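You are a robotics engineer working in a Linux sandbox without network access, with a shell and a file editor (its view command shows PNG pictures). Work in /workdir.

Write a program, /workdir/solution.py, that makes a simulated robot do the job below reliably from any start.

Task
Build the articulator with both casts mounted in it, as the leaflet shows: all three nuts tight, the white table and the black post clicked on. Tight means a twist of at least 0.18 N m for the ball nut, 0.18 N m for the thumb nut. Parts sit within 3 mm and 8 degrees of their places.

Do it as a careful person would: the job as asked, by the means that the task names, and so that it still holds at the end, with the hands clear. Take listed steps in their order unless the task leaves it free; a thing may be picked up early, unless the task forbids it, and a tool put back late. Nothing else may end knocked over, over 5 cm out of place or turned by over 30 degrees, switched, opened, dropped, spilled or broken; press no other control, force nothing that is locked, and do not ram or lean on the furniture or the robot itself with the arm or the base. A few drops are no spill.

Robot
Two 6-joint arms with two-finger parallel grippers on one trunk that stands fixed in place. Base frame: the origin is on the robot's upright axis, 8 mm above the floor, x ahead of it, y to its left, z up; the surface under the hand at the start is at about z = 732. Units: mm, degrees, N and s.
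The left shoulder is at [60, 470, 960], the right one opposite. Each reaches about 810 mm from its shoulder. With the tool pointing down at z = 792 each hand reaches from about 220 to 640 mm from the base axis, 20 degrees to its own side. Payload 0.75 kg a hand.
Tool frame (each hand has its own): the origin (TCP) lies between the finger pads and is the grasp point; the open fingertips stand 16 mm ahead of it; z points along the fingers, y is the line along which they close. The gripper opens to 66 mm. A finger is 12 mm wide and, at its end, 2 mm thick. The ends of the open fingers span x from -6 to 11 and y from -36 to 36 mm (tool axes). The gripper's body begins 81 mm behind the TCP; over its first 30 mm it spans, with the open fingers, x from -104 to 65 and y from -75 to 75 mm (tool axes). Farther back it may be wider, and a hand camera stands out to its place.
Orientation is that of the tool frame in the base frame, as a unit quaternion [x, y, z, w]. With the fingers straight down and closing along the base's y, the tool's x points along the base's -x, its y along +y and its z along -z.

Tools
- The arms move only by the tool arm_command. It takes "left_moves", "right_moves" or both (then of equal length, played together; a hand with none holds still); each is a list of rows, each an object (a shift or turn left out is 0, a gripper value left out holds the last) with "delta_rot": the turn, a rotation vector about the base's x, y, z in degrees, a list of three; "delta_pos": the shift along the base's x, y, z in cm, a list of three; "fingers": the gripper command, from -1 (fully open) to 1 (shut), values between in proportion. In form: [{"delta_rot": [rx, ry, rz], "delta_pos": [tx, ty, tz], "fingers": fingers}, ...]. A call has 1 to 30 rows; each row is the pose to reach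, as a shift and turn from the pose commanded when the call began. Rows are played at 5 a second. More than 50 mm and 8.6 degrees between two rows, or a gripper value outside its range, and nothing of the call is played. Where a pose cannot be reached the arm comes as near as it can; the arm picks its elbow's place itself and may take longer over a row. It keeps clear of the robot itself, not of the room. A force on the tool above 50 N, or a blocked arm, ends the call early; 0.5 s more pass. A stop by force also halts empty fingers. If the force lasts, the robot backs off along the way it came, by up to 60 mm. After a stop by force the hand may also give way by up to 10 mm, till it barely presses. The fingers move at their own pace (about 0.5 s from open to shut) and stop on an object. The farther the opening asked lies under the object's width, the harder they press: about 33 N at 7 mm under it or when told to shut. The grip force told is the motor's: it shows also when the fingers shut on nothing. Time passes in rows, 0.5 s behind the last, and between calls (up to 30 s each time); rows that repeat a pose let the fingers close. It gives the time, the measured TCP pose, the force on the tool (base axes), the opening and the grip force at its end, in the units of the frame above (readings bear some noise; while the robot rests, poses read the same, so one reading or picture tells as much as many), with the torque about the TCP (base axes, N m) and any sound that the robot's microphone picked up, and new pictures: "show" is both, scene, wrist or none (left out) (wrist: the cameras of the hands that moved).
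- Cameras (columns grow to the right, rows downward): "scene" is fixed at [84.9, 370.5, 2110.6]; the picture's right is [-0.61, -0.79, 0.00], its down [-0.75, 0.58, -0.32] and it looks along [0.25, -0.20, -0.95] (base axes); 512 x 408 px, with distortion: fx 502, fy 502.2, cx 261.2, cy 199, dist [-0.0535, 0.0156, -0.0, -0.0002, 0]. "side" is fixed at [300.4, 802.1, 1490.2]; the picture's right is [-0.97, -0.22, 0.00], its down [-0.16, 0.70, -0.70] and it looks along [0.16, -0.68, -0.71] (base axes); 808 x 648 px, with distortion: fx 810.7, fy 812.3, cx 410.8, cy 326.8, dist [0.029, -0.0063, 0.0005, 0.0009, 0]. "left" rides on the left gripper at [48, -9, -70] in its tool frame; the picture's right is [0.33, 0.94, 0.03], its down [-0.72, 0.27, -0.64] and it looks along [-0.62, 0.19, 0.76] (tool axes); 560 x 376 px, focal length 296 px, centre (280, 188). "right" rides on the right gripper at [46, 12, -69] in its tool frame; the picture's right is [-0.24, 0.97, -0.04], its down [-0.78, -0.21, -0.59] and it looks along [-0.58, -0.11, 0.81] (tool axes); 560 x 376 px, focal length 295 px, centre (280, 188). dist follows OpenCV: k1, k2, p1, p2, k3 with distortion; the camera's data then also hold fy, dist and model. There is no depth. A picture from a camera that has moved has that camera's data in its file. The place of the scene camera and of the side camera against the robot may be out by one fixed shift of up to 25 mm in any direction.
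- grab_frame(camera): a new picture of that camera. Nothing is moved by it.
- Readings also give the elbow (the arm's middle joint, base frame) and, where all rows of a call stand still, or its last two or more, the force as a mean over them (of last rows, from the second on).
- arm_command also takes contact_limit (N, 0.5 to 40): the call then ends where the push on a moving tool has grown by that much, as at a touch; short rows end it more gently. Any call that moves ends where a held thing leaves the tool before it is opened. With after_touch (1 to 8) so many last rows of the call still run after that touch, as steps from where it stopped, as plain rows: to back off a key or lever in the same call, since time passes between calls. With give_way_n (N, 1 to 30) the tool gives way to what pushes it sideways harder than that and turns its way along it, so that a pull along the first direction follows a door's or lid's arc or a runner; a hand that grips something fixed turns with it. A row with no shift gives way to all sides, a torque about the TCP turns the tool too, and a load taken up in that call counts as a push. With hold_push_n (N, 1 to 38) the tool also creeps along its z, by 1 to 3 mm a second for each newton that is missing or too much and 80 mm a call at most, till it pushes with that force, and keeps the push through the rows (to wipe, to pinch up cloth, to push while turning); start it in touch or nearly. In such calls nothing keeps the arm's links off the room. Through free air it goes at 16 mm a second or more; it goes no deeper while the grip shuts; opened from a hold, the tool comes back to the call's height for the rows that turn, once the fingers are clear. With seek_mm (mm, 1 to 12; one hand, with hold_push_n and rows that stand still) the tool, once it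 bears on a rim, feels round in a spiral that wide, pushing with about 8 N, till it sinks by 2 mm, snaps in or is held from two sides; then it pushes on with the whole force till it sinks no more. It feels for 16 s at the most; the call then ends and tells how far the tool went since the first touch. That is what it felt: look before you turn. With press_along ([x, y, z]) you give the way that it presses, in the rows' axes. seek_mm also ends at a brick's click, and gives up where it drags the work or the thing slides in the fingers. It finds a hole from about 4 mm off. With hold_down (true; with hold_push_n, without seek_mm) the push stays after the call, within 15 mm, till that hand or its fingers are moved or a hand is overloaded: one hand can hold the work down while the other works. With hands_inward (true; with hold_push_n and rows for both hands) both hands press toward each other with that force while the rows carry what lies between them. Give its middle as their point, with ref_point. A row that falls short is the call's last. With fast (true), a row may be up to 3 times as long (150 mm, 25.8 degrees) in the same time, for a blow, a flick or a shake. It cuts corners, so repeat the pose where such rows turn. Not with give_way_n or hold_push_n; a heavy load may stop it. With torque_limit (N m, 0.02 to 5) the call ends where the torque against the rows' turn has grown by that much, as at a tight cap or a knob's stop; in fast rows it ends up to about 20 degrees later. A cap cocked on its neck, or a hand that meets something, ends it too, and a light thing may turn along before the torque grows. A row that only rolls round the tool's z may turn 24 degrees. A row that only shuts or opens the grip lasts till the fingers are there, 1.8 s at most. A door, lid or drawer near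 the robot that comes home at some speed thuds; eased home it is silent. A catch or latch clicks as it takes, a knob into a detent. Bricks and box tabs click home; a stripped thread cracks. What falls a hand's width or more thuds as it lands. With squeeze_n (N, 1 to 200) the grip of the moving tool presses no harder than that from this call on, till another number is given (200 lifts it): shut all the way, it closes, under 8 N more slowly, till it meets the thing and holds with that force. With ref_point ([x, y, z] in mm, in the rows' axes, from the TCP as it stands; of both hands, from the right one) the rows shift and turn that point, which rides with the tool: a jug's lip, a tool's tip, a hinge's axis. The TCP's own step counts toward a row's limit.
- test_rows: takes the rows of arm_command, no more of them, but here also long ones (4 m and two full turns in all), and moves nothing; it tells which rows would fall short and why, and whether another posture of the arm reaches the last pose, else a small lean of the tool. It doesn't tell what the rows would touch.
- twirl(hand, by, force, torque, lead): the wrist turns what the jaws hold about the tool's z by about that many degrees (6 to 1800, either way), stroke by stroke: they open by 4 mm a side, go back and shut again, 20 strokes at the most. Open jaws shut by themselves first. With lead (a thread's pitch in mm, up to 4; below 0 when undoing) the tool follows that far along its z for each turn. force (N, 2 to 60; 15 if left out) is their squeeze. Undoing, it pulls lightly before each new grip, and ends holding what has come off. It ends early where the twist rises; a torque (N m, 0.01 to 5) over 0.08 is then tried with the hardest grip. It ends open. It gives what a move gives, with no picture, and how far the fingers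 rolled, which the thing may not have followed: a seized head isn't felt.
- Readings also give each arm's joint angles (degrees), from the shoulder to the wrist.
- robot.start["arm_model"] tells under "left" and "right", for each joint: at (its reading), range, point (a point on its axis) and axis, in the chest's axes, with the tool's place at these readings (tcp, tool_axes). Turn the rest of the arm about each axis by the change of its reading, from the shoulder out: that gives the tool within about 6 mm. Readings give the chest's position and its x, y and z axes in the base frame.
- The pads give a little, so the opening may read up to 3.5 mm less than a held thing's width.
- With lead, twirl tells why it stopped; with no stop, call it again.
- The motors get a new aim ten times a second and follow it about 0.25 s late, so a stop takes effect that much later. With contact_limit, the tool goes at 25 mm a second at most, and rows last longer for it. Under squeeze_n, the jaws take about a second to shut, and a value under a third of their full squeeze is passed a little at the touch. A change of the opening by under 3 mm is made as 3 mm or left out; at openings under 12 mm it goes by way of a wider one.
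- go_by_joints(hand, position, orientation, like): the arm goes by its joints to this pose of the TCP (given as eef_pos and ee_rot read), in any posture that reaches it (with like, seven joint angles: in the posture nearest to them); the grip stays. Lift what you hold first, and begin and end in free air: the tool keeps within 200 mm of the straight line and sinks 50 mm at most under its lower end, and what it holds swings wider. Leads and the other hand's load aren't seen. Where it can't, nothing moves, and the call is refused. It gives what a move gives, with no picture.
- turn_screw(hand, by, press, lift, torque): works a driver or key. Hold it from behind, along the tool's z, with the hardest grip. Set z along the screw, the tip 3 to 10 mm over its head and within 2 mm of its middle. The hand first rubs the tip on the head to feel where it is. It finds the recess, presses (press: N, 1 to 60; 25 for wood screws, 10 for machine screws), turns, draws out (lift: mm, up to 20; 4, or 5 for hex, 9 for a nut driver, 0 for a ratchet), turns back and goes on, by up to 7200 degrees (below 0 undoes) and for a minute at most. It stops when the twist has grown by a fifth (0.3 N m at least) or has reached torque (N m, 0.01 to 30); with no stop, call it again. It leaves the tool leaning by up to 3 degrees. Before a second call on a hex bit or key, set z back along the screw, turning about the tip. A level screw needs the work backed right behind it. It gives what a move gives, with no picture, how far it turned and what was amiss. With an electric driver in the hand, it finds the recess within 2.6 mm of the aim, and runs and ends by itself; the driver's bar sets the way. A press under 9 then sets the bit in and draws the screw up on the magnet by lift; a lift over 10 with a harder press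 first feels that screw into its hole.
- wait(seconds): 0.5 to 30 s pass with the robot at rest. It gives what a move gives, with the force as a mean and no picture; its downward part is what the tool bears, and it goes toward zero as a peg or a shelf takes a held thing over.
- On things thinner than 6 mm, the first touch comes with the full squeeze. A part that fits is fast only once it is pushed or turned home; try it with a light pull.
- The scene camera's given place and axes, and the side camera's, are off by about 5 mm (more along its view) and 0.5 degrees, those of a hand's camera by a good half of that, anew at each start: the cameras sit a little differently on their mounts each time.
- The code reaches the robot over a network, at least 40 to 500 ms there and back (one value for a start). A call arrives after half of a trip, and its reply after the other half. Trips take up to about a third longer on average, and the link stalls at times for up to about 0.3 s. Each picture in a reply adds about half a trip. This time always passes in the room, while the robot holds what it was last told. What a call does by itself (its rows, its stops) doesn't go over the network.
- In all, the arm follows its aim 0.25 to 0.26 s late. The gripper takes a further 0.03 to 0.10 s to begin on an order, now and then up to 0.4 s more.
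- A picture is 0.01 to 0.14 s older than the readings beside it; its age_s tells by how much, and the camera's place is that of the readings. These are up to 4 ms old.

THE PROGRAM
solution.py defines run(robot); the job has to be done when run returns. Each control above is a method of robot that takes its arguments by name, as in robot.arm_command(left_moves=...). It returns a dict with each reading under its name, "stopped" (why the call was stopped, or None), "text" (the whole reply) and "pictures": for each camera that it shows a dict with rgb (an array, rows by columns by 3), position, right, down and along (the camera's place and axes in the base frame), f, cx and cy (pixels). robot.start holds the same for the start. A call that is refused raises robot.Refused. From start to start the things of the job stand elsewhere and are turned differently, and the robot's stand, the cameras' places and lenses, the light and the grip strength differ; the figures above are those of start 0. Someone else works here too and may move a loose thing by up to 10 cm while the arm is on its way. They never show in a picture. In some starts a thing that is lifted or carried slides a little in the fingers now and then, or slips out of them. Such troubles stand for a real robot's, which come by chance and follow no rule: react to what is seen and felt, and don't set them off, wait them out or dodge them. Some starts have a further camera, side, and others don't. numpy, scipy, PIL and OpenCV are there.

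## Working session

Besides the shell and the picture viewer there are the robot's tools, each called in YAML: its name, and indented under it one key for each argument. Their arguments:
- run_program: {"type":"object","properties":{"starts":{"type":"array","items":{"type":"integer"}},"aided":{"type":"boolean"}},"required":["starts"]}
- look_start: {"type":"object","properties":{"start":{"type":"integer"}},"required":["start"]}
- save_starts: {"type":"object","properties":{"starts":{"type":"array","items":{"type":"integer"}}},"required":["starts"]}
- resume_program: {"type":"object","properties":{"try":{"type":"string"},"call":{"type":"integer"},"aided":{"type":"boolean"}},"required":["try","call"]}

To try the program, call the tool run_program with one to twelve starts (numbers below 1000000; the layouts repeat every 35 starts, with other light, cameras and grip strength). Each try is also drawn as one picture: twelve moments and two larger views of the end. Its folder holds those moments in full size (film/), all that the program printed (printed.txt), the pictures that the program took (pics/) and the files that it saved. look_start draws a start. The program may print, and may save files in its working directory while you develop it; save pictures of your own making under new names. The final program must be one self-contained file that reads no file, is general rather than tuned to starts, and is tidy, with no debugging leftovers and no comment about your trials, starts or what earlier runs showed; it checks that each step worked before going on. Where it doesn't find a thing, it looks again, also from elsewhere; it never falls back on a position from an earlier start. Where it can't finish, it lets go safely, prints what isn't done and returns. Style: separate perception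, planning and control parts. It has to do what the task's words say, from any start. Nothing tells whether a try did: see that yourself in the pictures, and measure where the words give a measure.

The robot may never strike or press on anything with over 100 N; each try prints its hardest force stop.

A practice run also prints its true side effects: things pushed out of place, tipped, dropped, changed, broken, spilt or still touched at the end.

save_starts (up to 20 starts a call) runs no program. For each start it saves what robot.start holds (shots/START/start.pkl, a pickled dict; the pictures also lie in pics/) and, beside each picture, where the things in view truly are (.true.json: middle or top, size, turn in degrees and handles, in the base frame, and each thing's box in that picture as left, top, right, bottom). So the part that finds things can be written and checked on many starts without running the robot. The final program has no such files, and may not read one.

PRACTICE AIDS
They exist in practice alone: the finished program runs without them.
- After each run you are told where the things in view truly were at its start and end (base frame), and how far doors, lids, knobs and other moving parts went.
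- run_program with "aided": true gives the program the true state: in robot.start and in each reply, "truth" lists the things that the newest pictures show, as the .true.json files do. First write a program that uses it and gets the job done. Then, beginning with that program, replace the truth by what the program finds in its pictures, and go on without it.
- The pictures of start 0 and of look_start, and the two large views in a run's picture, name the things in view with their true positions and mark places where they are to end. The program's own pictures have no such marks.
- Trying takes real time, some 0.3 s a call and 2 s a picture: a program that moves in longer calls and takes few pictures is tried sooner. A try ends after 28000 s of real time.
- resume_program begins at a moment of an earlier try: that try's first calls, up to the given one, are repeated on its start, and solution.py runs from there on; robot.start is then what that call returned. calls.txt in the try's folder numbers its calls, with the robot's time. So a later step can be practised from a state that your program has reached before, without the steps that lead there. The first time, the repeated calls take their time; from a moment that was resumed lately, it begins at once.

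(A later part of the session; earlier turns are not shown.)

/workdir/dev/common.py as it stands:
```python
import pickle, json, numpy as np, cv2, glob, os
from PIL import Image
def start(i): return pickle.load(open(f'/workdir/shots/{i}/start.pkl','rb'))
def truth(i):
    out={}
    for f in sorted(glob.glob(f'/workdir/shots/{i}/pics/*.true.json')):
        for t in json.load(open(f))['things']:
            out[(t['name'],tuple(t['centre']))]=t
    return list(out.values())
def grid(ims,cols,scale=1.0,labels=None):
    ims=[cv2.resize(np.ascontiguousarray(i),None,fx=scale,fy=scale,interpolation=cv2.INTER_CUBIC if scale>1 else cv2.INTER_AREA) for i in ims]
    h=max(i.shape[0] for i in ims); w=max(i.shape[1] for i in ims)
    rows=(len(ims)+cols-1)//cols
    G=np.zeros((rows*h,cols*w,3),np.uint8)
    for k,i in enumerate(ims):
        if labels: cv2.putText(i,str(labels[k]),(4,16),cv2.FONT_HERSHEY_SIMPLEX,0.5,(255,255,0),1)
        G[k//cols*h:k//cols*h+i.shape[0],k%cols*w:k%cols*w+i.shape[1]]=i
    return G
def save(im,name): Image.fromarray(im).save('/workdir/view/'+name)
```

```bash
cd /workdir; ls runs/004_start0 runs/004_start0/pics runs/004_start0/film | tr '\n' ' '; head -5 runs/004_start0/calls.txt; grep -v -e '^pic wall' -e '^right_' -e chest runs/004_start0/printed.txt | cut -c1-170 | head -150; grep '^pic wall' runs/004_start0/printed.txt | cut -c1-14 | tr '\n' ' '
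```

```text
runs/004_start0: calls.txt film film.png pics printed.txt solution.py  runs/004_start0/film: 00_0s.png 01_12s.png 02_24s.png 03_42s.png 04_53s.png 05_63s.png 06_74s.png 07_86s.png 08_96s.png 09_113s.png 10_126s.png 11_134s.png  runs/004_start0/pics: 000_left.json 000_left.png 000_right.json 000_right.png 000_scene.json 000_scene.png 000_side.json 000_side.png 002_left.json 002_left.png 004_right.json 004_right.png 007_right.json 007_right.png 009_right.json 009_right.png 011_right.json 011_right.png 014_right.json 014_right.png 016_right.json 016_right.png 020_right.json 020_right.png 022_right.json 022_right.png 025_right.json 025_right.png 027_right.json 027_right.png 029_right.json 029_right.png 034_left.json 034_left.png 039_left.json 039_left.png 044_left.json 044_left.png 049_left.json 049_left.png 053_left.json 053_left.png 058_left.json 058_left.png 063_left.json 063_left.png 068_left.json 068_left.png 1 2.3 s arm_command
2 2.6 s grab_frame
3 4.2 s arm_command
4 4.4 s grab_frame
5 6.5 s arm_command
/workdir/runs/004_start0 ['Refused', 'start']
left cmd [400 400 950] err [-2.7 -0.1  6.1] [-0.5 -0.7  0.2] F [0.0, -0.2, 3.3] None rows 8 t 2.3 wall 1.37
time_s: 2.3
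left_eef_pos: [397.3, 399.9, 956.1]
left_ee_rot: [-0.002, 1.0, -0.004, 0.006]
left_ft_force: [0.0, -0.2, 3.3]
left_torque: [0.14, 0.27, -0.01]
left_gripper_width: 66.1
left_grip_force: 0.0
left_joint angles: [11.6, 0.2, 0.0, 110.1, 0.4, 68.9, 11.6]
left_elbow: [118.8, 457.9, 1259.9]
left joints allow a turn about the tool's z of: [180.0, -160.0]
taken
right cmd [640 120 930] err [-283.3 -126.4  102.1] [ 0.1 20.   0. ] F [-6.1, -9.1, -2.5] None rows 14 t 4.2 wall 0.93
right cmd [640   0 930] err [-278.7 -124.7   92.3] [-1.1 20.9 -0.2] F [8.7, 11.3, 3.3] None rows 5 t 6.5 wall 1.25
right cmd [640 -80 930] err [-280.2 -124.2   98.4] [-0.9 20.9 -0.2] F [7.5, 8.0, 2.9] None rows 3 t 8.3 wall 0.87
right cmd [640 -80 870] err [-282.6 -127.7  108.3] [ 0.2 20.   0.3] F [3.0, 3.1, 2.7] None rows 3 t 10.2 wall 0.88
right cmd [640  30 870] err [-282.  -133.4  105.5] [ 0.3 20.   0.1] F [-7.0, -9.1, -3.6] None rows 4 t 12.2 wall 1.07
right cmd [640 130 870] err [-282.  -131.2  101.1] [ 0.1 20.   0.1] F [-8.2, -16.1, -4.2] None rows 4 t 14.2 wall 1.09
right cmd [ 450 -150  950] err [-277.7 -124.6  106.2] [-0.2 19.8  0. ] F [4.5, 6.6, 2.8] None rows 12 t 17.9 wall 1.95
right cmd [ 600 -157  810] err [-287.7 -131.   108.3] [ 0.4 20.1  0.2] F [-7.9, -3.7, 0.4] None rows 7 t 20.1 wall 1.51
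right cmd [ 520 -166  800] err [-278.6 -127.8  104.9] [-0.1 20.  -0.1] F [7.0, 4.3, -2.5] None rows 3 t 22.0 wall 0.94
right cmd [360 -95 810] err [-278.5 -131.8  106.3] [-0.8 19.6 -0.1] F [4.4, 7.5, -1.9] None rows 6 t 24.4 wall 1.26
right cmd [430 -74 800] err [-282.7 -131.2  107.6] [ 0.3 19.5 -0.1] F [-4.5, -7.3, -1.5] None rows 3 t 26.2 wall 0.99
right cmd [ 430 -200  900] err [-278.4 -129.3  105.9] [-0.2 20.3 -0.2] F [1.1, 2.8, -4.1] None rows 6 t 28.7 wall 1.27
time_s: 28.7
left_eef_pos: [397.3, 400.3, 955.0]
left_ee_rot: [-0.002, 1.0, -0.004, 0.006]
left_ft_force: [0.2, -1.2, 2.9]
left_torque: [0.07, 0.25, -0.02]
left_gripper_width: 66.1
left_grip_force: 0.0
left_joint angles: [11.4, 0.3, 0.0, 110.2, 0.4, 68.8, 11.5]
left_elbow: [119.9, 457.9, 1259.8]
right joints allow a turn about the tool's z of: [130.0, -210.0]
left cmd [400. 400. 900.] err [-3.3  1.6  5.5] [-0.5 -0.7  0.2] F [1.0, -1.1, 3.8] None rows 2 t 30.3 wall 0.82
left cmd [400 413 900] err [-1.2 -0.4  4.2] [-0.5 -0.6  0.2] F [-0.6, -0.1, 2.3] None rows 1 t 31.4 wall 0.77
left cmd [400 413 840] err [-1.8  2.2  6.9] [-0.5 -0.7  0.2] F [0.6, -0.3, 3.8] None rows 3 t 32.8 wall 0.84
left cmd [400. 413. 900.] err [-6.   2.9 -8.8] [-0.2  1.5  0.1] F [0.4, 0.4, -6.2] None rows 3 t 34.6 wall 0.94
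left cmd [520 405 900] err [-5.9  0.5 -0.6] [-0.5 -0.2  0.2] F [-10.9, 1.8, -0.8] None rows 5 t 36.4 wall 1.10
left cmd [520 405 790] err [-1.5  0.4  2.5] [-0.5 -0.5  0.2] F [1.6, -0.4, 4.0] None rows 4 t 38.1 wall 1.24
left cmd [520. 405. 900.] err [ -5.    1.8 -18.9] [-0.2  1.9  0.2] F [0.7, -0.6, -5.4] None rows 4 t 40.2 wall 1.04
left cmd [540 294 900] err [-3.1  3.3 -1.1] [-0.6 -0.1 -0.1] F [-11.8, 4.4, -1.4] None rows 4 t 41.8 wall 1.00
left cmd [540 294 820] err [-2.2  1.4  3.9] [-0.6 -0.3 -0.1] F [2.9, -0.1, 3.0] None rows 3 t 43.2 wall 1.06
left cmd [540. 294. 900.] err [ -7.6   3.  -23. ] [ 0.3  2.2 -0.1] F [0.5, 0.1, -5.5] None rows 3 t 45.0 wall 0.93
left cmd [460 305 900] err [ -2.6   3.2 -10.6] [0.1 1.6 0. ] F [10.6, -3.0, -0.9] None rows 3 t 46.4 wall 0.83
left cmd [460 305 820] err [-2.9  2.3  5.8] [-0.6 -0.5  0. ] F [1.6, -0.6, 4.0] None rows 3 t 47.8 wall 0.81
left cmd [460. 305. 900.] err [ -7.7   2.2 -15.8] [0.2 1.8 0. ] F [0.8, -0.5, -5.2] None rows 3 t 49.6 wall 0.83
left cmd [380 198 900] err [ -3.8   4.  -10.3] [0.8 1.3 0. ] F [8.8, -7.3, -1.5] None rows 5 t 51.5 wall 0.99
left cmd [380 198 900] err [ -4.4   3.3 -10.3] [0.8 1.3 0. ] F [8.1, -6.7, -1.9] None rows 1 t 52.6 wall 0.58
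left cmd [380. 198. 900.] err [ -4.4   3.3 -10.3] [0.8 1.3 0. ] F [8.9, -7.6, -1.8] None rows 1 t 54.0 wall 0.75
left cmd [430  90 900] err [-3.3  2.9  0.4] [-0.3 -0.1 -0.1] F [-8.4, 9.4, -1.5] None rows 4 t 55.6 wall 0.97
left cmd [430  90 880] err [-1.9  1.3  4.5] [-0.5 -0.3  0. ] F [1.1, 0.3, 3.9] None rows 1 t 56.6 wall 0.56
left cmd [430.  90. 900.] err [-3.1  2.4 -7.9] [0.2 0.3 0. ] F [-6.7, 6.8, -1.8] None rows 1 t 58.0 wall 0.67
left cmd [320  75 900] err [ -1.2   4.9 -16.6] [1.5 0.9 0. ] F [6.9, -10.7, -0.8] None rows 4 t 59.6 wall 1.09
left cmd [320  75 800] err [-1.2  2.2  3.8] [-0.3 -0.6  0. ] F [0.9, -2.0, 3.3] None rows 4 t 61.2 wall 0.91
left cmd [320.  75. 900.] err [ -5.3   7.8 -19.4] [1.7 0.9 0. ] F [0.4, 0.3, -5.6] None rows 4 t 63.2 wall 0.95
left cmd [280 163 900] err [-3.4  1.2 -8.5] [1.1 0.6 0.1] F [5.3, -8.0, -2.3] None rows 4 t 64.8 wall 1.14
left cmd [280 163 800] err [-1.6  2.7  6.3] [-0.6 -0.6  0.1] F [0.5, -1.8, 3.8] None rows 4 t 66.4 wall 0.92
left cmd [350  50 900] err [0.2 6.7 1.4] [-0.2 -0.3 -0.1] F [-6.8, 9.1, -0.9] None rows 6 t 68.9 wall 1.29
left cmd [351.  50. 900.] err [0.1 5.3 1.7] [-0.1 -0.3  0. ] F [-6.7, 10.6, -2.2] None rows 1 t 69.9 wall 0.80
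left cmd [352.  50. 900.] err [-0.8  5.3  1.7] [-0.1 -0.3  0. ] F [-7.2, 11.0, -1.1] None rows 1 t 70.9 wall 0.58
left cmd [353.  50. 900.] err [-1.4  4.8  1.7] [-0.1 -0.3  0. ] F [-8.0, 10.4, -2.0] None rows 1 t 71.9 wall 0.55
left cmd [354.  50. 900.] err [-2.2  4.4  1.4] [-0.1 -0.3  0. ] F [-6.2, 9.1, -0.9] None rows 1 t 72.9 wall 0.55
left cmd [355.  50. 900.] err [-2.4  3.5  1.3] [-0.1 -0.3  0. ] F [-7.5, 10.4, -1.3] None rows 1 t 73.9 wall 0.55
left cmd [356.  50. 900.] err [-2.8  3.2  1.4] [-0.1 -0.3  0. ] F [-7.7, 10.4, -1.2] None rows 1 t 74.9 wall 0.76
left cmd [357.  50. 900.] err [-3.2  2.7  0.4] [-0.1 -0.3  0. ] F [-6.9, 10.7, -1.7] None rows 1 t 75.9 wall 0.57
left cmd [358.  50. 900.] err [-3.5  2.7  0.3] [-0.1 -0.3  0. ] F [-7.3, 10.1, -1.2] None rows 1 t 76.9 wall 0.59
left cmd [357.  50. 900.] err [-2.1  2.2  0.2] [-0.1 -0.3  0. ] F [-5.8, 8.7, -1.3] None rows 1 t 77.9 wall 0.55
left cmd [356.  50. 900.] err [-1.1  2.2  0.2] [-0.1 -0.3  0. ] F [-5.4, 7.0, -0.2] None rows 1 t 78.9 wall 0.53
left cmd [355.  50. 900.] err [-0.6  2.   0.3] [-0.1 -0.3  0. ] F [-2.4, 5.1, 0.5] None rows 1 t 79.9 wall 0.57
left cmd [354.  50. 900.] err [-1.1  2.2 -0.7] [ 0.  -0.2 -0.1] F [3.0, -3.4, 1.9] None rows 1 t 80.9 wall 0.79
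left cmd [353.  50. 900.] err [-0.9  2.1 -1.2] [ 0.1 -0.1 -0.1] F [3.1, -3.2, 3.0] None rows 1 t 81.9 wall 0.54
left cmd [352.  50. 900.] err [-0.9  2.  -1.6] [ 0.2 -0.1 -0.1] F [3.1, -4.2, 2.4] None rows 1 t 82.9 wall 0.55
left cmd [351.  50. 900.] err [-0.6  2.2 -2.7] [ 0.3  0.  -0.1] F [3.4, -4.3, 2.8] None rows 1 t 83.9 wall 0.58
left cmd [350.  50. 900.] err [-1.8  2.5 -5.1] [ 0.5  0.1 -0.1] F [4.3, -6.2, 1.9] None rows 1 t 84.9 wall 0.53
left cmd [349.  50. 900.] err [-0.8  2.5 -5.1] [ 0.5  0.1 -0.1] F [4.0, -6.6, 2.4] None rows 1 t 85.9 wall 0.54
left cmd [348.  50. 900.] err [-0.9  3.  -6.7] [ 0.6  0.2 -0.1] F [5.3, -6.7, 1.5] None rows 1 t 86.9 wall 0.74
left cmd [347.  50. 900.] err [-1.5  2.9 -7.8] [ 0.7  0.3 -0.1] F [5.3, -6.7, -0.7] None rows 1 t 87.9 wall 0.57
left cmd [346.  50. 900.] err [-1.3  3.6 -9.1] [ 0.9  0.5 -0.1] F [6.0, -7.4, 1.4] None rows 1 t 88.9 wall 0.53
left cmd [346.  51. 900.] err [ -1.6   3.2 -10.9] [ 1.   0.5 -0.1] F [5.8, -8.2, 1.5] None rows 1 t 89.9 wall 0.53
left cmd [346.  52. 900.] err [ -2.    2.7 -11.3] [ 1.1  0.5 -0.1] F [5.6, -9.6, 0.4] None rows 1 t 90.9 wall 0.53
left cmd [346.  53. 900.] err [ -2.8   3.5 -14.9] [1.3 0.7 0. ] F [6.4, -11.1, -0.5] None rows 1 t 91.9 wall 0.71
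left cmd [346.  54. 900.] err [ -2.6   3.3 -15.6] [1.3 0.7 0. ] F [7.0, -11.6, -0.6] None rows 1 t 92.9 wall 0.54
left cmd [346.  55. 900.] err [ -3.    4.1 -17.6] [1.6 0.9 0. ] F [7.1, -12.2, -1.2] None rows 1 t 93.9 wall 0.54
left cmd [346.  56. 900.] err [ -3.    3.2 -17.7] [1.6 0.9 0. ] F [7.8, -11.1, -0.9] None rows 1 t 94.9 wall 0.55
left cmd [346.  57. 900.] err [ -3.2   3.8 -18.8] [1.7 0.9 0. ] F [8.4, -11.3, -0.4] None rows 1 t 95.9 wall 0.59
left cmd [346.  58. 900.] err [ -3.8   3.5 -17.6] [1.6 0.9 0. ] F [8.2, -12.3, -1.6] None rows 1 t 96.9 wall 0.74
left cmd [346.  57. 900.] err [ -3.9   4.6 -17.6] [1.6 0.9 0. ] F [4.8, -8.9, -2.7] None rows 1 t 97.9 wall 0.58
left cmd [346.  56. 900.] err [ -3.9   5.6 -17.6] [1.6 0.9 0. ] F [0.3, -0.4, -4.0] None rows 1 t 98.9 wall 0.57
left cmd [346.  55. 900.] err [ -3.    5.3 -16.1] [1.4 0.8 0. ] F [-1.4, 2.3, -4.2] None rows 1 t 99.9 wall 0.56
left cmd [346.  54. 900.] err [ -3.2   6.1 -16. ] [1.4 0.7 0. ] F [0.6, -0.6, -4.3] None rows 1 t 101.0 wall 0.56
left cmd [346.  53. 900.] err [ -2.6   6.1 -14.4] [1.1 0.6 0. ] F [-2.5, 3.8, -3.5] None rows 1 t 102.0 wall 0.75
left cmd [346.  52. 900.] err [ -2.9   5.3 -12.9] [ 1.1  0.5 -0.1] F [-2.1, 3.2, -3.7] None rows 1 t 103.0 wall 0.58
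left cmd [346.  51. 900.] err [ -1.8   4.8 -10.2] [ 0.8  0.3 -0.1] F [-3.2, 5.2, -4.0] None rows 1 t 104.0 wall 0.60
left cmd [346.  50. 900.] err [-1.2  4.6 -8.6] [ 0.6  0.2 -0.1] F [-4.2, 7.1, -3.6] None rows 1 t 105.0 wall 0.54
left cmd [346.  49. 900.] err [-1.4  4.9 -7.6] [ 0.6  0.2 -0.1] F [-4.8, 7.1, -3.6] None rows 1 t 106.1 wall 0.54
left cmd [346.  48. 900.] err [-0.8  4.7 -5.4] [ 0.5  0.  -0.1] F [-5.4, 8.1, -1.8] None rows 1 t 107.0 wall 0.56
left cmd [346.  47. 900.] err [-0.8  4.6 -4. ] [ 0.3  0.  -0.1] F [-5.5, 8.5, -1.9] None rows 1 t 108.0 wall 0.70
left cmd [346.  46. 900.] err [-0.5  4.4 -2.7] [ 0.1 -0.2 -0.1] F [-6.4, 9.7, -2.0] None rows 1 t 109.0 wall 0.56
left cmd [346.  46. 901.] err [-1.   3.6 -2.8] [ 0.1 -0.2 -0.1] F [-7.5, 9.2, -1.2] None rows 1 t 110.1 wall 0.58
left cmd [346.  46. 902.] err [-1.2  3.8 -2.6] [ 0.1 -0.1 -0.1] F [-6.1, 9.2, -2.5] None rows 1 t 111.1 wall 0.57
left cmd [346.  46. 903.] err [-1.2  3.9 -3.2] [ 0.2 -0.1 -0.1] F [-5.1, 8.9, -1.6] None rows 1 t 112.1 wall 0.61
left cmd [346.  46. 904.] err [-1.5  3.9 -4.2] [ 0.2 -0.1 -0.1] F [-1.1, 1.9, 0.3] None rows 1 t 113.1 wall 0.60
left cmd [346.  46. 905.] err [-1.6  3.8 -5.2] [ 0.2 -0.1 -0.1] F [-1.7, 3.1, -0.8] None rows 1 t 114.1 wall 0.74
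left cmd [346.  46. 906.] err [-1.6  3.8 -5.1] [ 0.3  0.  -0.1] F [-5.5, 8.0, -2.6] None rows 1 t 115.1 wall 0.57
left cmd [346.  46. 907.] err [-1.8  4.  -6.1] [ 0.5  0.  -0.1] F [-5.6, 8.6, -3.9] None rows 1 t 116.1 wall 0.56
left cmd [346.  46. 908.] err [-2.   4.3 -7. ] [ 0.5  0.1 -0.1] F [-4.1, 7.6, -1.4] None rows 1 t 117.1 wall 0.53
left cmd [346.  46. 907.] err [-3.   4.  -6.2] [ 0.5  0.1 -0.1] F [-2.9, 4.2, -0.9] None rows 1 t 118.1 wall 0.55
left cmd [346.  46. 906.] err [-3.   4.  -5.2] [ 0.5  0.1 -0.1] F [-3.9, 5.0, -0.9] None rows 1 t 119.2 wall 0.57
left cmd [346.  46. 905.] err [-2.9  4.  -4.2] [ 0.5  0.1 -0.1] F [-3.0, 3.7, 0.8] None rows 1 t 120.2 wall 0.77
left cmd [346.  46. 904.] err [-2.9  4.  -3.2] [ 0.5  0.1 -0.1] F [-3.3, 3.7, 0.2] None rows 1 t 121.2 wall 0.55
left cmd [346.  46. 903.] err [-2.4  3.1 -2.3] [ 0.2  0.  -0.1] F [1.4, -1.2, 1.9] None rows 1 t 122.2 wall 0.54
left cmd [346.  46. 902.] err [-2.4  3.1 -1.3] [ 0.2  0.  -0.1] F [-0.3, 2.2, 1.3] None rows 1 t 123.2 wall 0.53
left cmd [346.  46. 901.] err [-2.1  2.7 -0.3] [ 0.2 -0.1 -0.1] F [-1.1, 1.4, 1.4] None rows 1 t 124.2 wall 0.54
left cmd [346.  46. 900.] err [-1.6  1.9  0.6] [-0.1 -0.3 -0.1] F [0.3, -0.5, 1.1] None rows 1 t 125.3 wall 0.55
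left cmd [346.  46. 899.] err [-1.5  1.8  1.6] [-0.1 -0.3 -0.1] F [1.4, -2.0, 2.9] None rows 1 t 126.3 wall 0.57
left cmd [346.  46. 898.] err [-1.5  2.2  1.4] [-0.1 -0.3 -0.1] F [2.2, -3.4, 2.7] None rows 1 t 127.3 wall 0.74
left cmd [346.  46. 897.] err [-1.8  2.2  1.4] [-0.1 -0.3 -0.1] F [1.8, -2.8, 3.8] None rows 1 t 128.4 wall 0.62
left cmd [346.  46. 896.] err [-1.8  2.4  1.3] [-0.1 -0.3 -0.1] F [2.4, -3.1, 2.9] None rows 1 t 129.4 wall 0.55
time_s: 133.2
left_eef_pos: [344.2, 48.4, 897.3]
left_ee_rot: [0.001, 1.0, -0.001, 0.003]
left_ft_force: [2.7, -2.4, 2.9]
left_mean force: [2.22, -2.66, 3.3]
left_torque: [0.2, 0.13, 0.01]
left_gripper_width: 66.1
left_grip_force: 0.0
left_joint angles: [56.1, 34.2, 0.0, 70.9, -0.1, 74.7, 56.0]
left_elbow: [182.1, 289.0, 1175.0]
{'stopped': None, 'text': 'left hand would fall short: row 1 (row 1: the arm is stretched; short by 141.0 mm and 0.0 degrees; no clear posture reaches the last pose from 
pic wall 0.56  pic wall 0.48  pic wall 0.62  pic wall 0.53  pic wall 0.48  pic wall 0.62  pic wall 0.53  pic wall 0.48  pic wall 0.52  pic wall 0.78  pic wall 0.50  pic wall 0.46  pic wall 0.50  pic wall 0.57  pic wall 0.52  pic wall 0.66  pic wall 0.53  pic wall 0.49  pic wall 0.48  pic wall 0.49  
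```

```bash
cd /workdir/dev && cat >> common.py <<'EOF'
def pic(run,name):
    d=glob.glob(f'/workdir/runs/{run:03d}_*')[0] if isinstance(run,int) else run
    p=json.load(open(f'{d}/pics/{name}.json'))
    for k in('position','right','down','along'): p[k]=np.array(p[k])
    p['rgb']=np.array(Image.open(f'{d}/pics/{name}.png').convert('RGB')); p['name']=name
    return p
def names(run,pat='*'):
    d=glob.glob(f'/workdir/runs/{run:03d}_*')[0] if isinstance(run,int) else run
    return sorted((os.path.basename(f)[:-4] for f in glob.glob(f'{d}/pics/{pat}.png')),key=lambda n:int(n.split('_')[0]))
np.set_printoptions(precision=2,suppress=True,linewidth=200)
EOF
python3 -c "
from common import *
N=names(4,'*left')[2:]
save(grid([pic(4,n)['rgb'] for n in N],3,1.15,N),'a.png')
"
```

```text
(no output)
```

View /workdir/view/a.png

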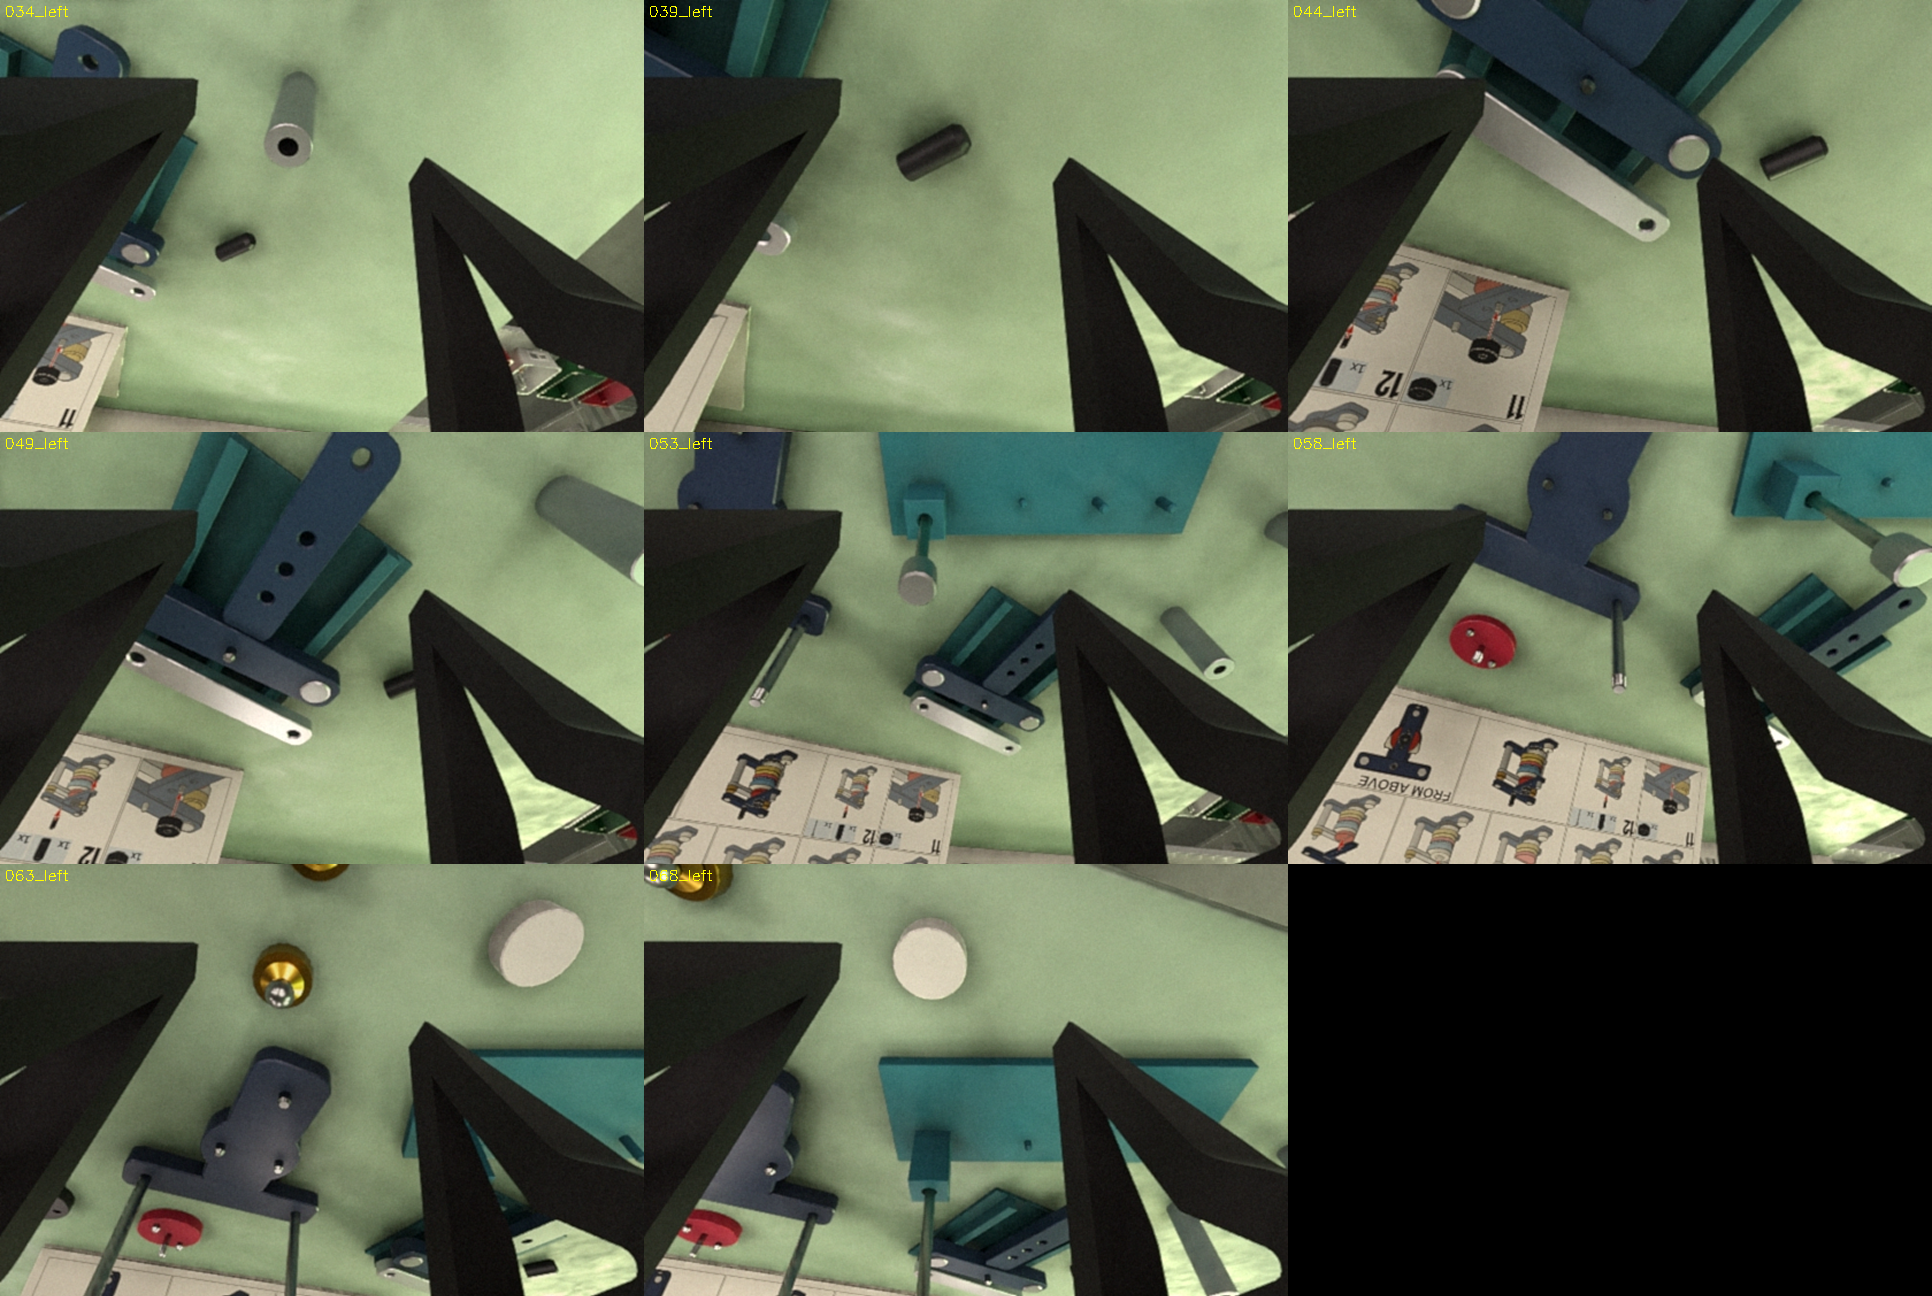

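```bash
cd /workdir/dev && cat > kin.py <<'EOF'
import numpy as np
from scipy.spatial.transform import Rotation as Rot
def rz(a):
    c,s=np.cos(np.radians(a)),np.sin(np.radians(a)); return np.array([[c,-s,0],[s,c,0],[0,0,1.]])
def ry(a):
    c,s=np.cos(np.radians(a)),np.sin(np.radians(a)); return np.array([[c,0,s],[0,1.,0],[-s,0,c]])
def rx(a):
    c,s=np.cos(np.radians(a)),np.sin(np.radians(a)); return np.array([[1.,0,0],[0,c,-s],[0,s,c]])
def pose(R=np.eye(3),p=(0,0,0)):
    T=np.eye(4); T[:3,:3]=R; T[:3,3]=p; return T
UP=np.array([59.55,0,300.]); FORE=300.; HAND=199.8
SH={'left':np.array([60,470,960.]),'right':np.array([60,-470,960.])}
def chain(h,q):
    R1=rz(q[0]); R2=R1@ry(q[1]); R3=R2@ry(q[2]); R4=R3@rz(q[3]); R5=R4@ry(q[4]); R6=R5@rz(q[5])
    s=SH[h]; e=s+R2@UP; w=e+R3[:,2]*FORE; t=w+R6[:,2]*HAND
    return pose(R6,t),np.array([s,s,e,w,w,w]),np.array([R1[:,2],R2[:,1],R3[:,1],R4[:,2],R5[:,1],R6[:,2]])
def fk(h,q): return chain(h,q)[0]
def jac(h,q):
    T,P,A=chain(h,q)
    return np.vstack([np.cross(A,T[:3,3]-P).T,A.T])
def ik(h,T):
    w=T[:3,3]-T[:3,2]*HAND-SH[h]
    th=np.degrees(np.arctan2(w[1],w[0])); d=np.linalg.norm(w); a=np.linalg.norm(UP)
    if d>a+FORE-1: return None
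    bend=np.degrees(np.arccos((d*d-a*a-FORE**2)/(2*a*FORE))); k=np.degrees(np.arctan2(UP[0],UP[2]))
    q2=np.degrees(np.arctan2(np.hypot(w[0],w[1]),w[2])-np.arccos((a*a+d*d-FORE**2)/(2*a*d)))-k
    M=(rz(th)@ry(q2+bend+k)).T@T[:3,:3]
    return np.array([th,q2,bend+k,np.degrees(np.arctan2(M[1,2],M[0,2])),np.degrees(np.arccos(np.clip(M[2,2],-1,1))),np.degrees(np.arctan2(M[2,1],-M[2,0]))])
def down(yaw=0,tilt=0): return rz(yaw)@ry(180-tilt)
def read(o,h): return pose(Rot.from_quat(o[h+'_ee_rot']).as_matrix(),o[h+'_eef_pos'])
EOF
cat > arm0.py <<'EOF'
from kin import *
import time,pickle
class Arm:
    def __init__(s, robot, h):
        s.r, s.h = robot, h; s.log=[]
        s.upd(robot.start); s.qc=s.q.copy()
        p=robot.start['pictures'][h]
        s.cam=np.linalg.inv(s.T)@pose(np.array([p['right'],p['down'],p['along']]).T,p['position'])
    def upd(s, o):
        s.o=o; s.T=read(o,s.h); s.q=ik(s.h,s.T)
    def play(s,Q,**kw):
        T0=fk(s.h,s.qc); rows=[]
        for q in Q:
            T=fk(s.h,q)
            rows.append(dict(delta_pos=((T[:3,3]-T0[:3,3])/10).tolist(),delta_rot=Rot.from_matrix(T[:3,:3]@T0[:3,:3].T).as_rotvec(degrees=True).tolist()))
        q0=s.q
        s.upd(s.r.arm_command(**{s.h+'_moves':rows},**kw))
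        s.log.append(dict(q0=q0,Q=np.array([s.qc]+list(Q)),q=s.q,W=np.r_[s.o[s.h+'_ft_force'],s.o[s.h+'_torque']],stop=s.o['stopped'],ja=s.o[s.h+'_joint angles']))
        s.qc=np.array(Q[-1])
        if s.o['stopped'] or 'short' in s.o['text']: print('STOP',s.o['text'][:300])
    def goq(s,q,**kw):
        for n in range(1,100):
            Q=[s.qc+(q-s.qc)*k/n for k in range(n+1)]; Ts=[fk(s.h,x) for x in Q]
            if all(np.linalg.norm(a[:3,3]-b[:3,3])<35 and Rot.from_matrix(a[:3,:3]@b[:3,:3].T).magnitude()<np.radians(8.3) for a,b in zip(Ts,Ts[1:])): break
        Q=Q[1:]
        while len(Q)>30: s.play(Q[:30]); Q=Q[30:]
        s.play(Q,**kw)
    def go(s,T,**kw):
        q=ik(s.h,T)
        if q is None or q[1]>68 or q[2]<20 or q[4]>123 or abs(q[5])>170 or abs(q[3])>100 or q[4]<12: print('skip',T[:3,3]); return False
        s.goq(q,**kw); return True
    def look(s,p,d,yaw,tilt,pix=(0,-.15)):
        R=down(yaw,tilt); v=np.array([pix[0],pix[1],1.]); v/=np.linalg.norm(v)
        return s.go(pose(R,np.array(p)-R@(s.cam[:3,3]+d*s.cam[:3,:3]@v)),show='wrist')
EOF
cat > ../solution.py <<'EOF'
import sys; sys.path.insert(0,'/workdir/dev')
from arm0 import *
def run(robot):
    np.set_printoptions(precision=2,suppress=True,linewidth=200)
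    L, R = Arm(robot, 'left'), Arm(robot, 'right')
    for A,p in((L,[400,400,950]),(R,[400,-200,950])):
        T=pose(down(),p)
        o=robot.go_by_joints(hand=A.h,position=p,orientation=[0,1,0,0]); A.upd(o); A.qc=ik(A.h,T); print(o['text'][:200], A.q-A.qc)
    # leaflet
    for y,z in ((190,850),(110,850),(30,850),(30,770),(110,770),(190,770)):
        L.look([740 if z>800 else 700,y,z+15],170,-10,75,(0,0))
    L.go(pose(down(),[400,400,950]))
    for p in ([371,-95,760],[450,-74,742],[536,-166,752],[574,-53,742],[635,-157,755],[589,48,747]):
        for yaw,tilt,d in ((0,10,150),(50,25,140),(100,20,150),(50,55,160),(-30,30,150)):
            R.look(p,d+(45 if p[1]>-80 else 0),yaw,tilt)
    R.go(pose(down(0,30),[500,-100,950]))
    R.go(pose(down(),[350,-300,950]))
    for p,D in (([417,413,780],150),([542,405,740],150),([581,294,755],180),([484,305,760],220),([397,198,810],220),([446,88,760],260),([310,75,746],160),([290,163,742],160)):
        L.go(pose(down(),np.r_[L.T[:2,3],900]));L.go(pose(down(),[p[0]-20,p[1],900]))
        for yaw,tilt in ((0,10),(-50,25),(-100,20),(-50,50),(40,25)):
            L.look(p,D,yaw,tilt)
    L.go(pose(down(),np.r_[L.T[:2,3],950]))
    L.go(pose(down(),[350,50,900]))
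    rng=np.random.default_rng(0); q0=L.qc.copy()
    for k in range(40): L.goq(q0+rng.uniform(-1.6,1.6,6))
    pickle.dump({'left':L.log,'right':R.log},open('log.pkl','wb'))
EOF
```

```text
(no output)
```

run_program:
  starts: [0]
  aided: true

```text
start 0: the program ran to its end; ended at 223 s after 113 calls; force stops 4, the hardest at 67 N; side effects: none; picture: runs/005_start0/film.png
truly, at the start (base frame, mm): articulator frame middle [446.0, 88.0, 782.0], turned -96.0 degrees; column middle [417.0, 413.0, 765.0], turned -156.0 degrees; column middle [331.0, 430.0, 765.0], turned -33.0 degrees; cross bar middle [581.0, 294.0, 753.0], turned 71.0 degrees; black mounting plate middle [574.0, -53.0, 740.0], turned -112.0 degrees; yellow mounted cast middle [635.0, -157.0, 751.0], turned -31.0 degrees; wax bite middle [536.0, -166.0, 752.0], turned -98.0 degrees; blue mounted cast middle [371.0, -95.0, 754.0], turned 174.0 degrees; red mounting plate middle [589.0, 48.0, 747.0], turned -54.0 degrees; upper arm middle [484.0, 305.0, 758.0], turned -104.0 degrees; incisal pin middle [397.0, 198.0, 797.0], turned -70.0 degrees; ball nut middle [337.0, 75.0, 746.0], turned 117.0 degrees; ball nut middle [286.0, 73.0, 746.0], turned -61.0 degrees; pin table middle [290.0, 163.0, 739.0], turned 175.0 degrees; thumb nut middle [450.0, -74.0, 740.0], turned 59.0 degrees; prop post middle [542.0, 405.0, 739.0], turned 141.0 degrees
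truly, at the end (base frame, mm): articulator frame middle [446.0, 88.0, 782.0], turned -96.0 degrees; column middle [417.0, 413.0, 765.0], turned -155.0 degrees; column middle [248.0, 435.0, 741.0], turned -38.0 degrees; cross bar middle [585.0, 291.0, 753.0], turned 81.0 degrees; black mounting plate middle [574.0, -53.0, 740.0], turned -112.0 degrees; yellow mounted cast middle [635.0, -157.0, 751.0], turned -31.0 degrees; wax bite middle [540.0, -165.0, 752.0], turned -103.0 degrees; blue mounted cast middle [434.0, -171.0, 754.0], turned 175.0 degrees; red mounting plate middle [589.0, 48.0, 747.0], turned -54.0 degrees; upper arm middle [488.0, 285.0, 758.0], turned -94.0 degrees; incisal pin middle [403.0, 202.0, 797.0], turned -72.0 degrees; ball nut middle [337.0, 75.0, 746.0], turned 117.0 degrees; ball nut middle [286.0, 73.0, 746.0], turned -61.0 degrees; pin table middle [290.0, 163.0, 739.0], turned 175.0 degrees; thumb nut middle [450.0, -74.0, 740.0], turned 59.0 degrees; prop post middle [513.0, 363.0, 739.0], turned -115.0 degrees
6.74 -214.87  774.28]
skip [528.05  50.42 841.56]
skip [599.89 -27.71 829.53]
skip [509.53 -41.77 772.04]
skip [512.6   94.9  815.01]
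STOP time_s: 93.6
left_eef_pos: [452.2, 385.2, 756.8]
left_ee_rot: [-0.09, 0.996, 0.006, 0.0]
left_ft_force: [0.8, 0.4, 2.0]
left_torque: [0.13, 0.3, -0.13]
left_gripper_width: 65.7
left_grip_force: 0.2
left_joint angles: [12.5, 31.4, 0.0, 108.1, -1.0, 40.6, 23.6]
left_elbow: [262.1, 425.1, 1184.9]
right
skip [509.1  352.18 775.65]
skip [382.5  389.31 787.05]
skip [295.5  282.31 837.05]
skip [314.91 198.45 793.44]
skip [261.93 109.35 791.93]
STOP time_s: 161.3
left_eef_pos: [213.0, 81.7, 785.7]
left_ee_rot: [0.261, 0.957, -0.034, -0.121]
left_ft_force: [0.8, -1.1, 3.7]
left_torque: [-0.03, -0.09, -0.01]
left_gripper_width: 66.1
left_grip_force: 0.0
left_joint angles: [62.4, 33.1, 0.0, 98.6, 15.4, 56.0, 22.3]
left_elbow: [158.9, 281.1, 1179.1
skip [252.89 120.11 763.45]
STOP time_s: 163.7
left_eef_pos: [193.2, 55.6, 775.1]
left_ee_rot: [-0.016, 0.974, 0.016, -0.225]
left_ft_force: [-4.4, 9.0, 2.4]
left_torque: [-0.15, -0.24, -0.01]
left_gripper_width: 66.1
left_grip_force: 0.2
left_joint angles: [62.2, 41.3, 0.0, 88.3, 24.3, 66.5, 51.1]
left_elbow: [173.0, 254.9, 1145.9
STOP time_s: 164.9
left_eef_pos: [193.2, 55.6, 775.1]
left_ee_rot: [-0.016, 0.974, 0.016, -0.225]
left_ft_force: [-4.2, 8.8, 3.0]
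left_torque: [-0.17, -0.21, 0.03]
left_gripper_width: 66.1
left_grip_force: 0.1
left_joint angles: [62.2, 41.3, 0.0, 88.3, 24.3, 66.5, 51.1]
left_elbow: [173.0, 254.9, 1145.9]
STOP time_s: 168.0
left_eef_pos: [270.5, 153.3, 749.8]
left_ee_rot: [-0.013, 0.982, 0.013, -0.189]
left_ft_force: [0.0, -0.2, 1.7]
left_torque: [0.15, 0.11, -0.13]
left_gripper_width: 64.6
left_grip_force: 0.0
left_joint angles: [48.4, 37.8, 0.0, 100.9, 18.1, 58.5, 38.1]
left_elbow: [213.1, 296.9, 1161.1
skip [241.93 197.35 787.93]
STOP time_s: 172.1
left_eef_pos: [272.9, 207.0, 753.6]
left_ee_rot: [0.674, 0.724, 0.049, -0.141]
left_ft_force: [-2.6, 3.7, 2.3]
left_torque: [-0.18, -0.17, -0.06]
left_gripper_width: 54.9
left_grip_force: 0.1
left_joint angles: [52.6, 32.6, 0.0, 109.4, -3.5, 55.0, -30.9]
left_elbow: [188.0, 301.9, 1180
skip [232.89 208.11 759.45]
STOP time_s: 177.4
left_eef_pos: [227.3, 144.6, 747.4]
left_ee_rot: [-0.266, 0.943, 0.031, -0.197]
left_ft_force: [-3.0, 4.0, 1.7]
left_torque: [-0.14, -0.23, 0.08]
left_gripper_width: 48.4
left_grip_force: 0.1
left_joint angles: [52.3, 35.0, 0.0, 108.3, 25.2, 51.9, 65.3]
left_elbow: [195.1, 295.2, 1172.
```

```bash
cd /workdir/dev; head -22 ../runs/005_start0/printed.txt; python3 -c "
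from common import *
from kin import *
N=names(5)[4:]
print(N)
save(grid([pic(5,n)['rgb'][::-1,::-1] for n in N[:6]],3,1.15,N),'a.png')
L=pickle.load(open('../runs/005_start0/log.pkl','rb'))
for h in L:
    for i,e in enumerate(L[h]):
        if e['stop']: print(h,i,e['stop'])
for h,n in (('left',9),('right',25)):
  for e in L[h][:n]:
    W=e['W']*[1e-3,1e-3,1e-3,1,1,1]
    print(h,np.sign((e['q']-e['q0']).round()),e['q']-e['Q'][-1],jac(h,e['q']).T@W,e['q'][1:3])
"
```

```text
time_s: 1.4
left_eef_pos: [399.5, 398.7, 950.4]
left_ee_rot: [0.001, 1.0, 0.0, -0.001]
left_ft_force: [0.4, -0.2, 3.0]
left_torque: [0.12, 0.26, 0.0]
left_gripper_width: 66.1
left_grip_force: 0.0
left [-0.21  0.   -0.08 -0.03  0.19 -0.09]
time_s: 3.2
left_eef_pos: [399.2, 399.6, 949.5]
left_ee_rot: [0.0, 1.0, 0.0, -0.002]
left_ft_force: [-0.3, -0.6, 3.4]
left_torque: [0.1, 0.23, 0.02]
left_gripper_width: 66.1
left_grip_force: 0.0
left_ [ 0.3   2.42 -0.14 -0.11  0.16  0.33]
skip [664.92 179.48 825.65]
skip [664.92  99.48 825.65]
skip [664.92  19.48 825.65]
skip [624.92  19.48 745.65]
skip [624.92  99.48 745.65]
skip [624.92 179.48 745.65]
['004_right', '006_right', '007_right', '008_right', '010_right', '011_right', '012_right', '014_right', '015_right', '017_right', '018_right', '019_right', '021_right', '022_right', '023_right', '025_right', '026_right', '028_right', '034_left', '036_left', '037_left', '038_left', '040_left', '044_left', '046_left', '047_left', '048_left', '050_left', '054_left', '055_left', '057_left', '058_left', '062_left', '063_left', '065_left', '066_left', '070_left', '071_left', '073_left', '074_left', '078_left', '079_left', '081_left', '082_left', '086_left', '087_left', '088_left', '092_left', '093_left', '094_left']
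left 14 stopped in row 15 (left hand): the force on the tool passed its limit at 67 N (the readings are from after the stop); the commanded pose is now the measured one
left 46 stopped in row 4 (left hand): the force on the tool passed its limit at 62 N (the readings are from after the stop); the commanded pose is now the measured one
left 47 stopped in row 14 (left hand): the force on the tool passed its limit at 62 N (the readings are from after the stop); the commanded pose is now the measured one
left 48 stopped in row 21 (left hand): the force on the tool passed its limit at 56 N (the readings are from after the stop); the commanded pose is now the measured one
left [0. 0. 0. 0. 0. 0.] [-0.06  0.05  0.04 -0.05  0.13 -0.05] [ 0.36 -1.09 -0.94  0.23  0.22 -0.01] [  1.56 109.74]
left [ 0.  1.  1.  0. -1.  0.] [-0.01  0.21 -0.27 -0.03  0.16  0.01] [ 0.19 -0.84 -0.5   0.18  0.27  0.01] [  5.78 114.83]
left [1. 0. 1. 0. 0. 1.] [-0.3   1.07 -0.22 -0.05  0.07 -0.16] [-0.24 -0.87 -2.   -0.14 -0.66 -0.04] [  5.86 115.91]
left [-1.  1.  1.  1. -1. -1.] [ 0.3  -0.02 -0.4  -0.5   0.73  0.49] [ 0.41 -1.   -0.76  0.1   0.03 -0.02] [  6.47 131.08]
left [ 1.  0.  1. -1. -1.  1.] [-0.26 -0.13 -0.12  0.69  0.33 -0.8 ] [-0.11 -0.97 -0.95 -0.16  0.18  0.03] [  6.96 138.86]
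left [ 1.  1. -1.  1.  1.  1.] [-0.05  0.05  0.79 -0.07 -0.45 -0.24] [-0.69  0.29  2.62  0.06  1.38 -0.04] [ 19.32 116.3 ]
left [ 1.  1.  1. -1. -1.  1.] [-0.34 -0.08 -0.54  0.62  0.41 -1.34] [-0.47 -2.45 -1.62 -0.66  1.83 -0.26] [ 21.5  145.29]
left [-1. -1. -1.  1. -1. -1.] [-0.1   1.91  0.36 -0.91  0.45  0.72] [ 0.14  1.64  1.01 -0.28  0.06 -0.05] [ 14.35 130.64]
left [ 1. -1. -1. -1.  1.  1.] [-0.25  1.65  0.95  0.5  -0.43 -0.4 ] [-0.14  1.9   1.21  0.01 -0.36  0.  ] [  4.94 119.04]
right [ 1.  1.  1. -1. -1.  1.] [-0.31  0.17 -0.08  0.51  0.45 -0.53] [-0.16 -2.55 -2.16 -0.18 -0.36  0.02] [30.18 95.41]
right [-1. -1.  1.  1. -1. -1.] [ 0.25  2.41 -0.4  -0.5   0.6   0.92] [ 0.38  0.67 -2.46  0.09 -1.13  0.04] [ 25.13 117.05]
right [-1.  1. -1.  1.  1. -1.] [ 0.28  0.18  0.77 -0.44 -0.41  0.42] [ 1.39  0.14  2.74 -0.04  1.59 -0.02] [ 28.85 102.56]
right [ 1.  1. -1. -1.  1.  1.] [-0.1   0.04  0.98  0.3  -0.4  -0.16] [-1.5   0.64  3.57  0.49  2.2   0.04] [40.34 85.97]
right [-1. -1. -1.  1. -1. -1.] [ 0.29  2.56  1.03 -0.61  0.13  0.73] [-0.04  2.94  1.59  0.07  0.23 -0.03] [39.03 80.77]
right [-1. -1.  1.  1. -1. -1.] [ 0.22  2.53 -0.27 -0.61  0.49  0.67] [-0.    0.54 -2.85  0.03 -1.42 -0.02] [ 28.27 108.88]
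right [-1.  1. -1.  1.  1. -1.] [ 0.27  0.33  0.85 -0.45 -0.44  0.47] [ 0.96  0.92  3.68 -0.32  2.15 -0.04] [36.83 85.11]
right [ 1.  1. -1. -1.  1.  1.] [-0.2   0.04  1.61  0.26 -0.9  -0.27] [-1.61  1.2   3.8   0.51  2.66  0.05] [50.35 65.44]
right [-1. -1.  1.  1. -1. -1.] [ 0.24  2.36  0.33 -0.32  0.3   0.65] [ 0.25  0.12 -3.57 -0.14 -2.55 -0.04] [43.48 76.82]
right [-1. -1.  1.  1. -1. -1.] [ 0.17  2.73 -0.45 -0.37  0.74  0.44] [-0.51  1.18 -2.26  0.01 -1.39 -0.04] [37.83 95.19]
right [-1.  1. -1.  1.  1. -1.] [ 0.32  0.32  0.77 -0.5  -0.44  0.75] [ 0.65  0.65  3.36 -0.34  2.36  0.01] [47.76 68.39]
right [ 1.  0.  1. -1. -1.  1.] [-0.2   2.25 -0.33  0.66  0.34 -0.84] [ 0.58 -0.23 -2.38 -0.33 -1.65 -0.  ] [48.04 75.53]
right [-1.  1. -1.  1.  1. -1.] [ 0.45 -1.64  4.92 -0.28 -2.53  0.97] [-0.19  3.25  5.08  0.17  4.11  0.  ] [60.32 35.86]
right [-1. -1.  1.  1. -1. -1.] [ 0.43  3.15 -0.95 -1.08  1.12  1.3 ] [-0.3   0.23 -3.49  0.06 -2.26  0.02] [45.31 76.84]
right [-1.  1. -1. -1.  1.  1.] [ 0.22  0.47  0.82  0.11 -0.26 -0.42] [0.09 3.03 4.81 0.22 4.21 0.01] [64.8  31.38]
right [-1. -1.  1.  1. -1. -1.] [ 0.28  3.12 -0.13 -0.49  0.53  0.72] [-0.71  0.5  -3.31  0.02 -2.6  -0.01] [53.7  64.16]
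right [ 1.  1. -1. -1.  1.  1.] [-0.11 -0.17  2.02  0.51 -0.89  0.11] [-1.76  2.5   4.48  0.41  3.75  0.  ] [64.07 40.23]
right [ 1. -1.  1.  1. -1. -1.] [-0.05  3.21  0.04 -0.28  0.15  0.41] [-0.49 -1.   -3.88 -0.15 -3.33 -0.04] [62.48 43.19]
right [ 1. -1.  1. -1.  1.  1.] [-0.19  3.44 -1.07  0.31  0.07 -0.45] [ 0.97 -0.62 -3.87 -0.26 -3.12  0.01] [35.25 68.76]
right [-1. -1.  1.  1.  1. -1.] [-0.17  1.37  0.26 -0.34 -0.13  0.07] [ 0.19  0.04 -3.12  0.01 -2.32 -0.01] [  0.94 112.33]
```

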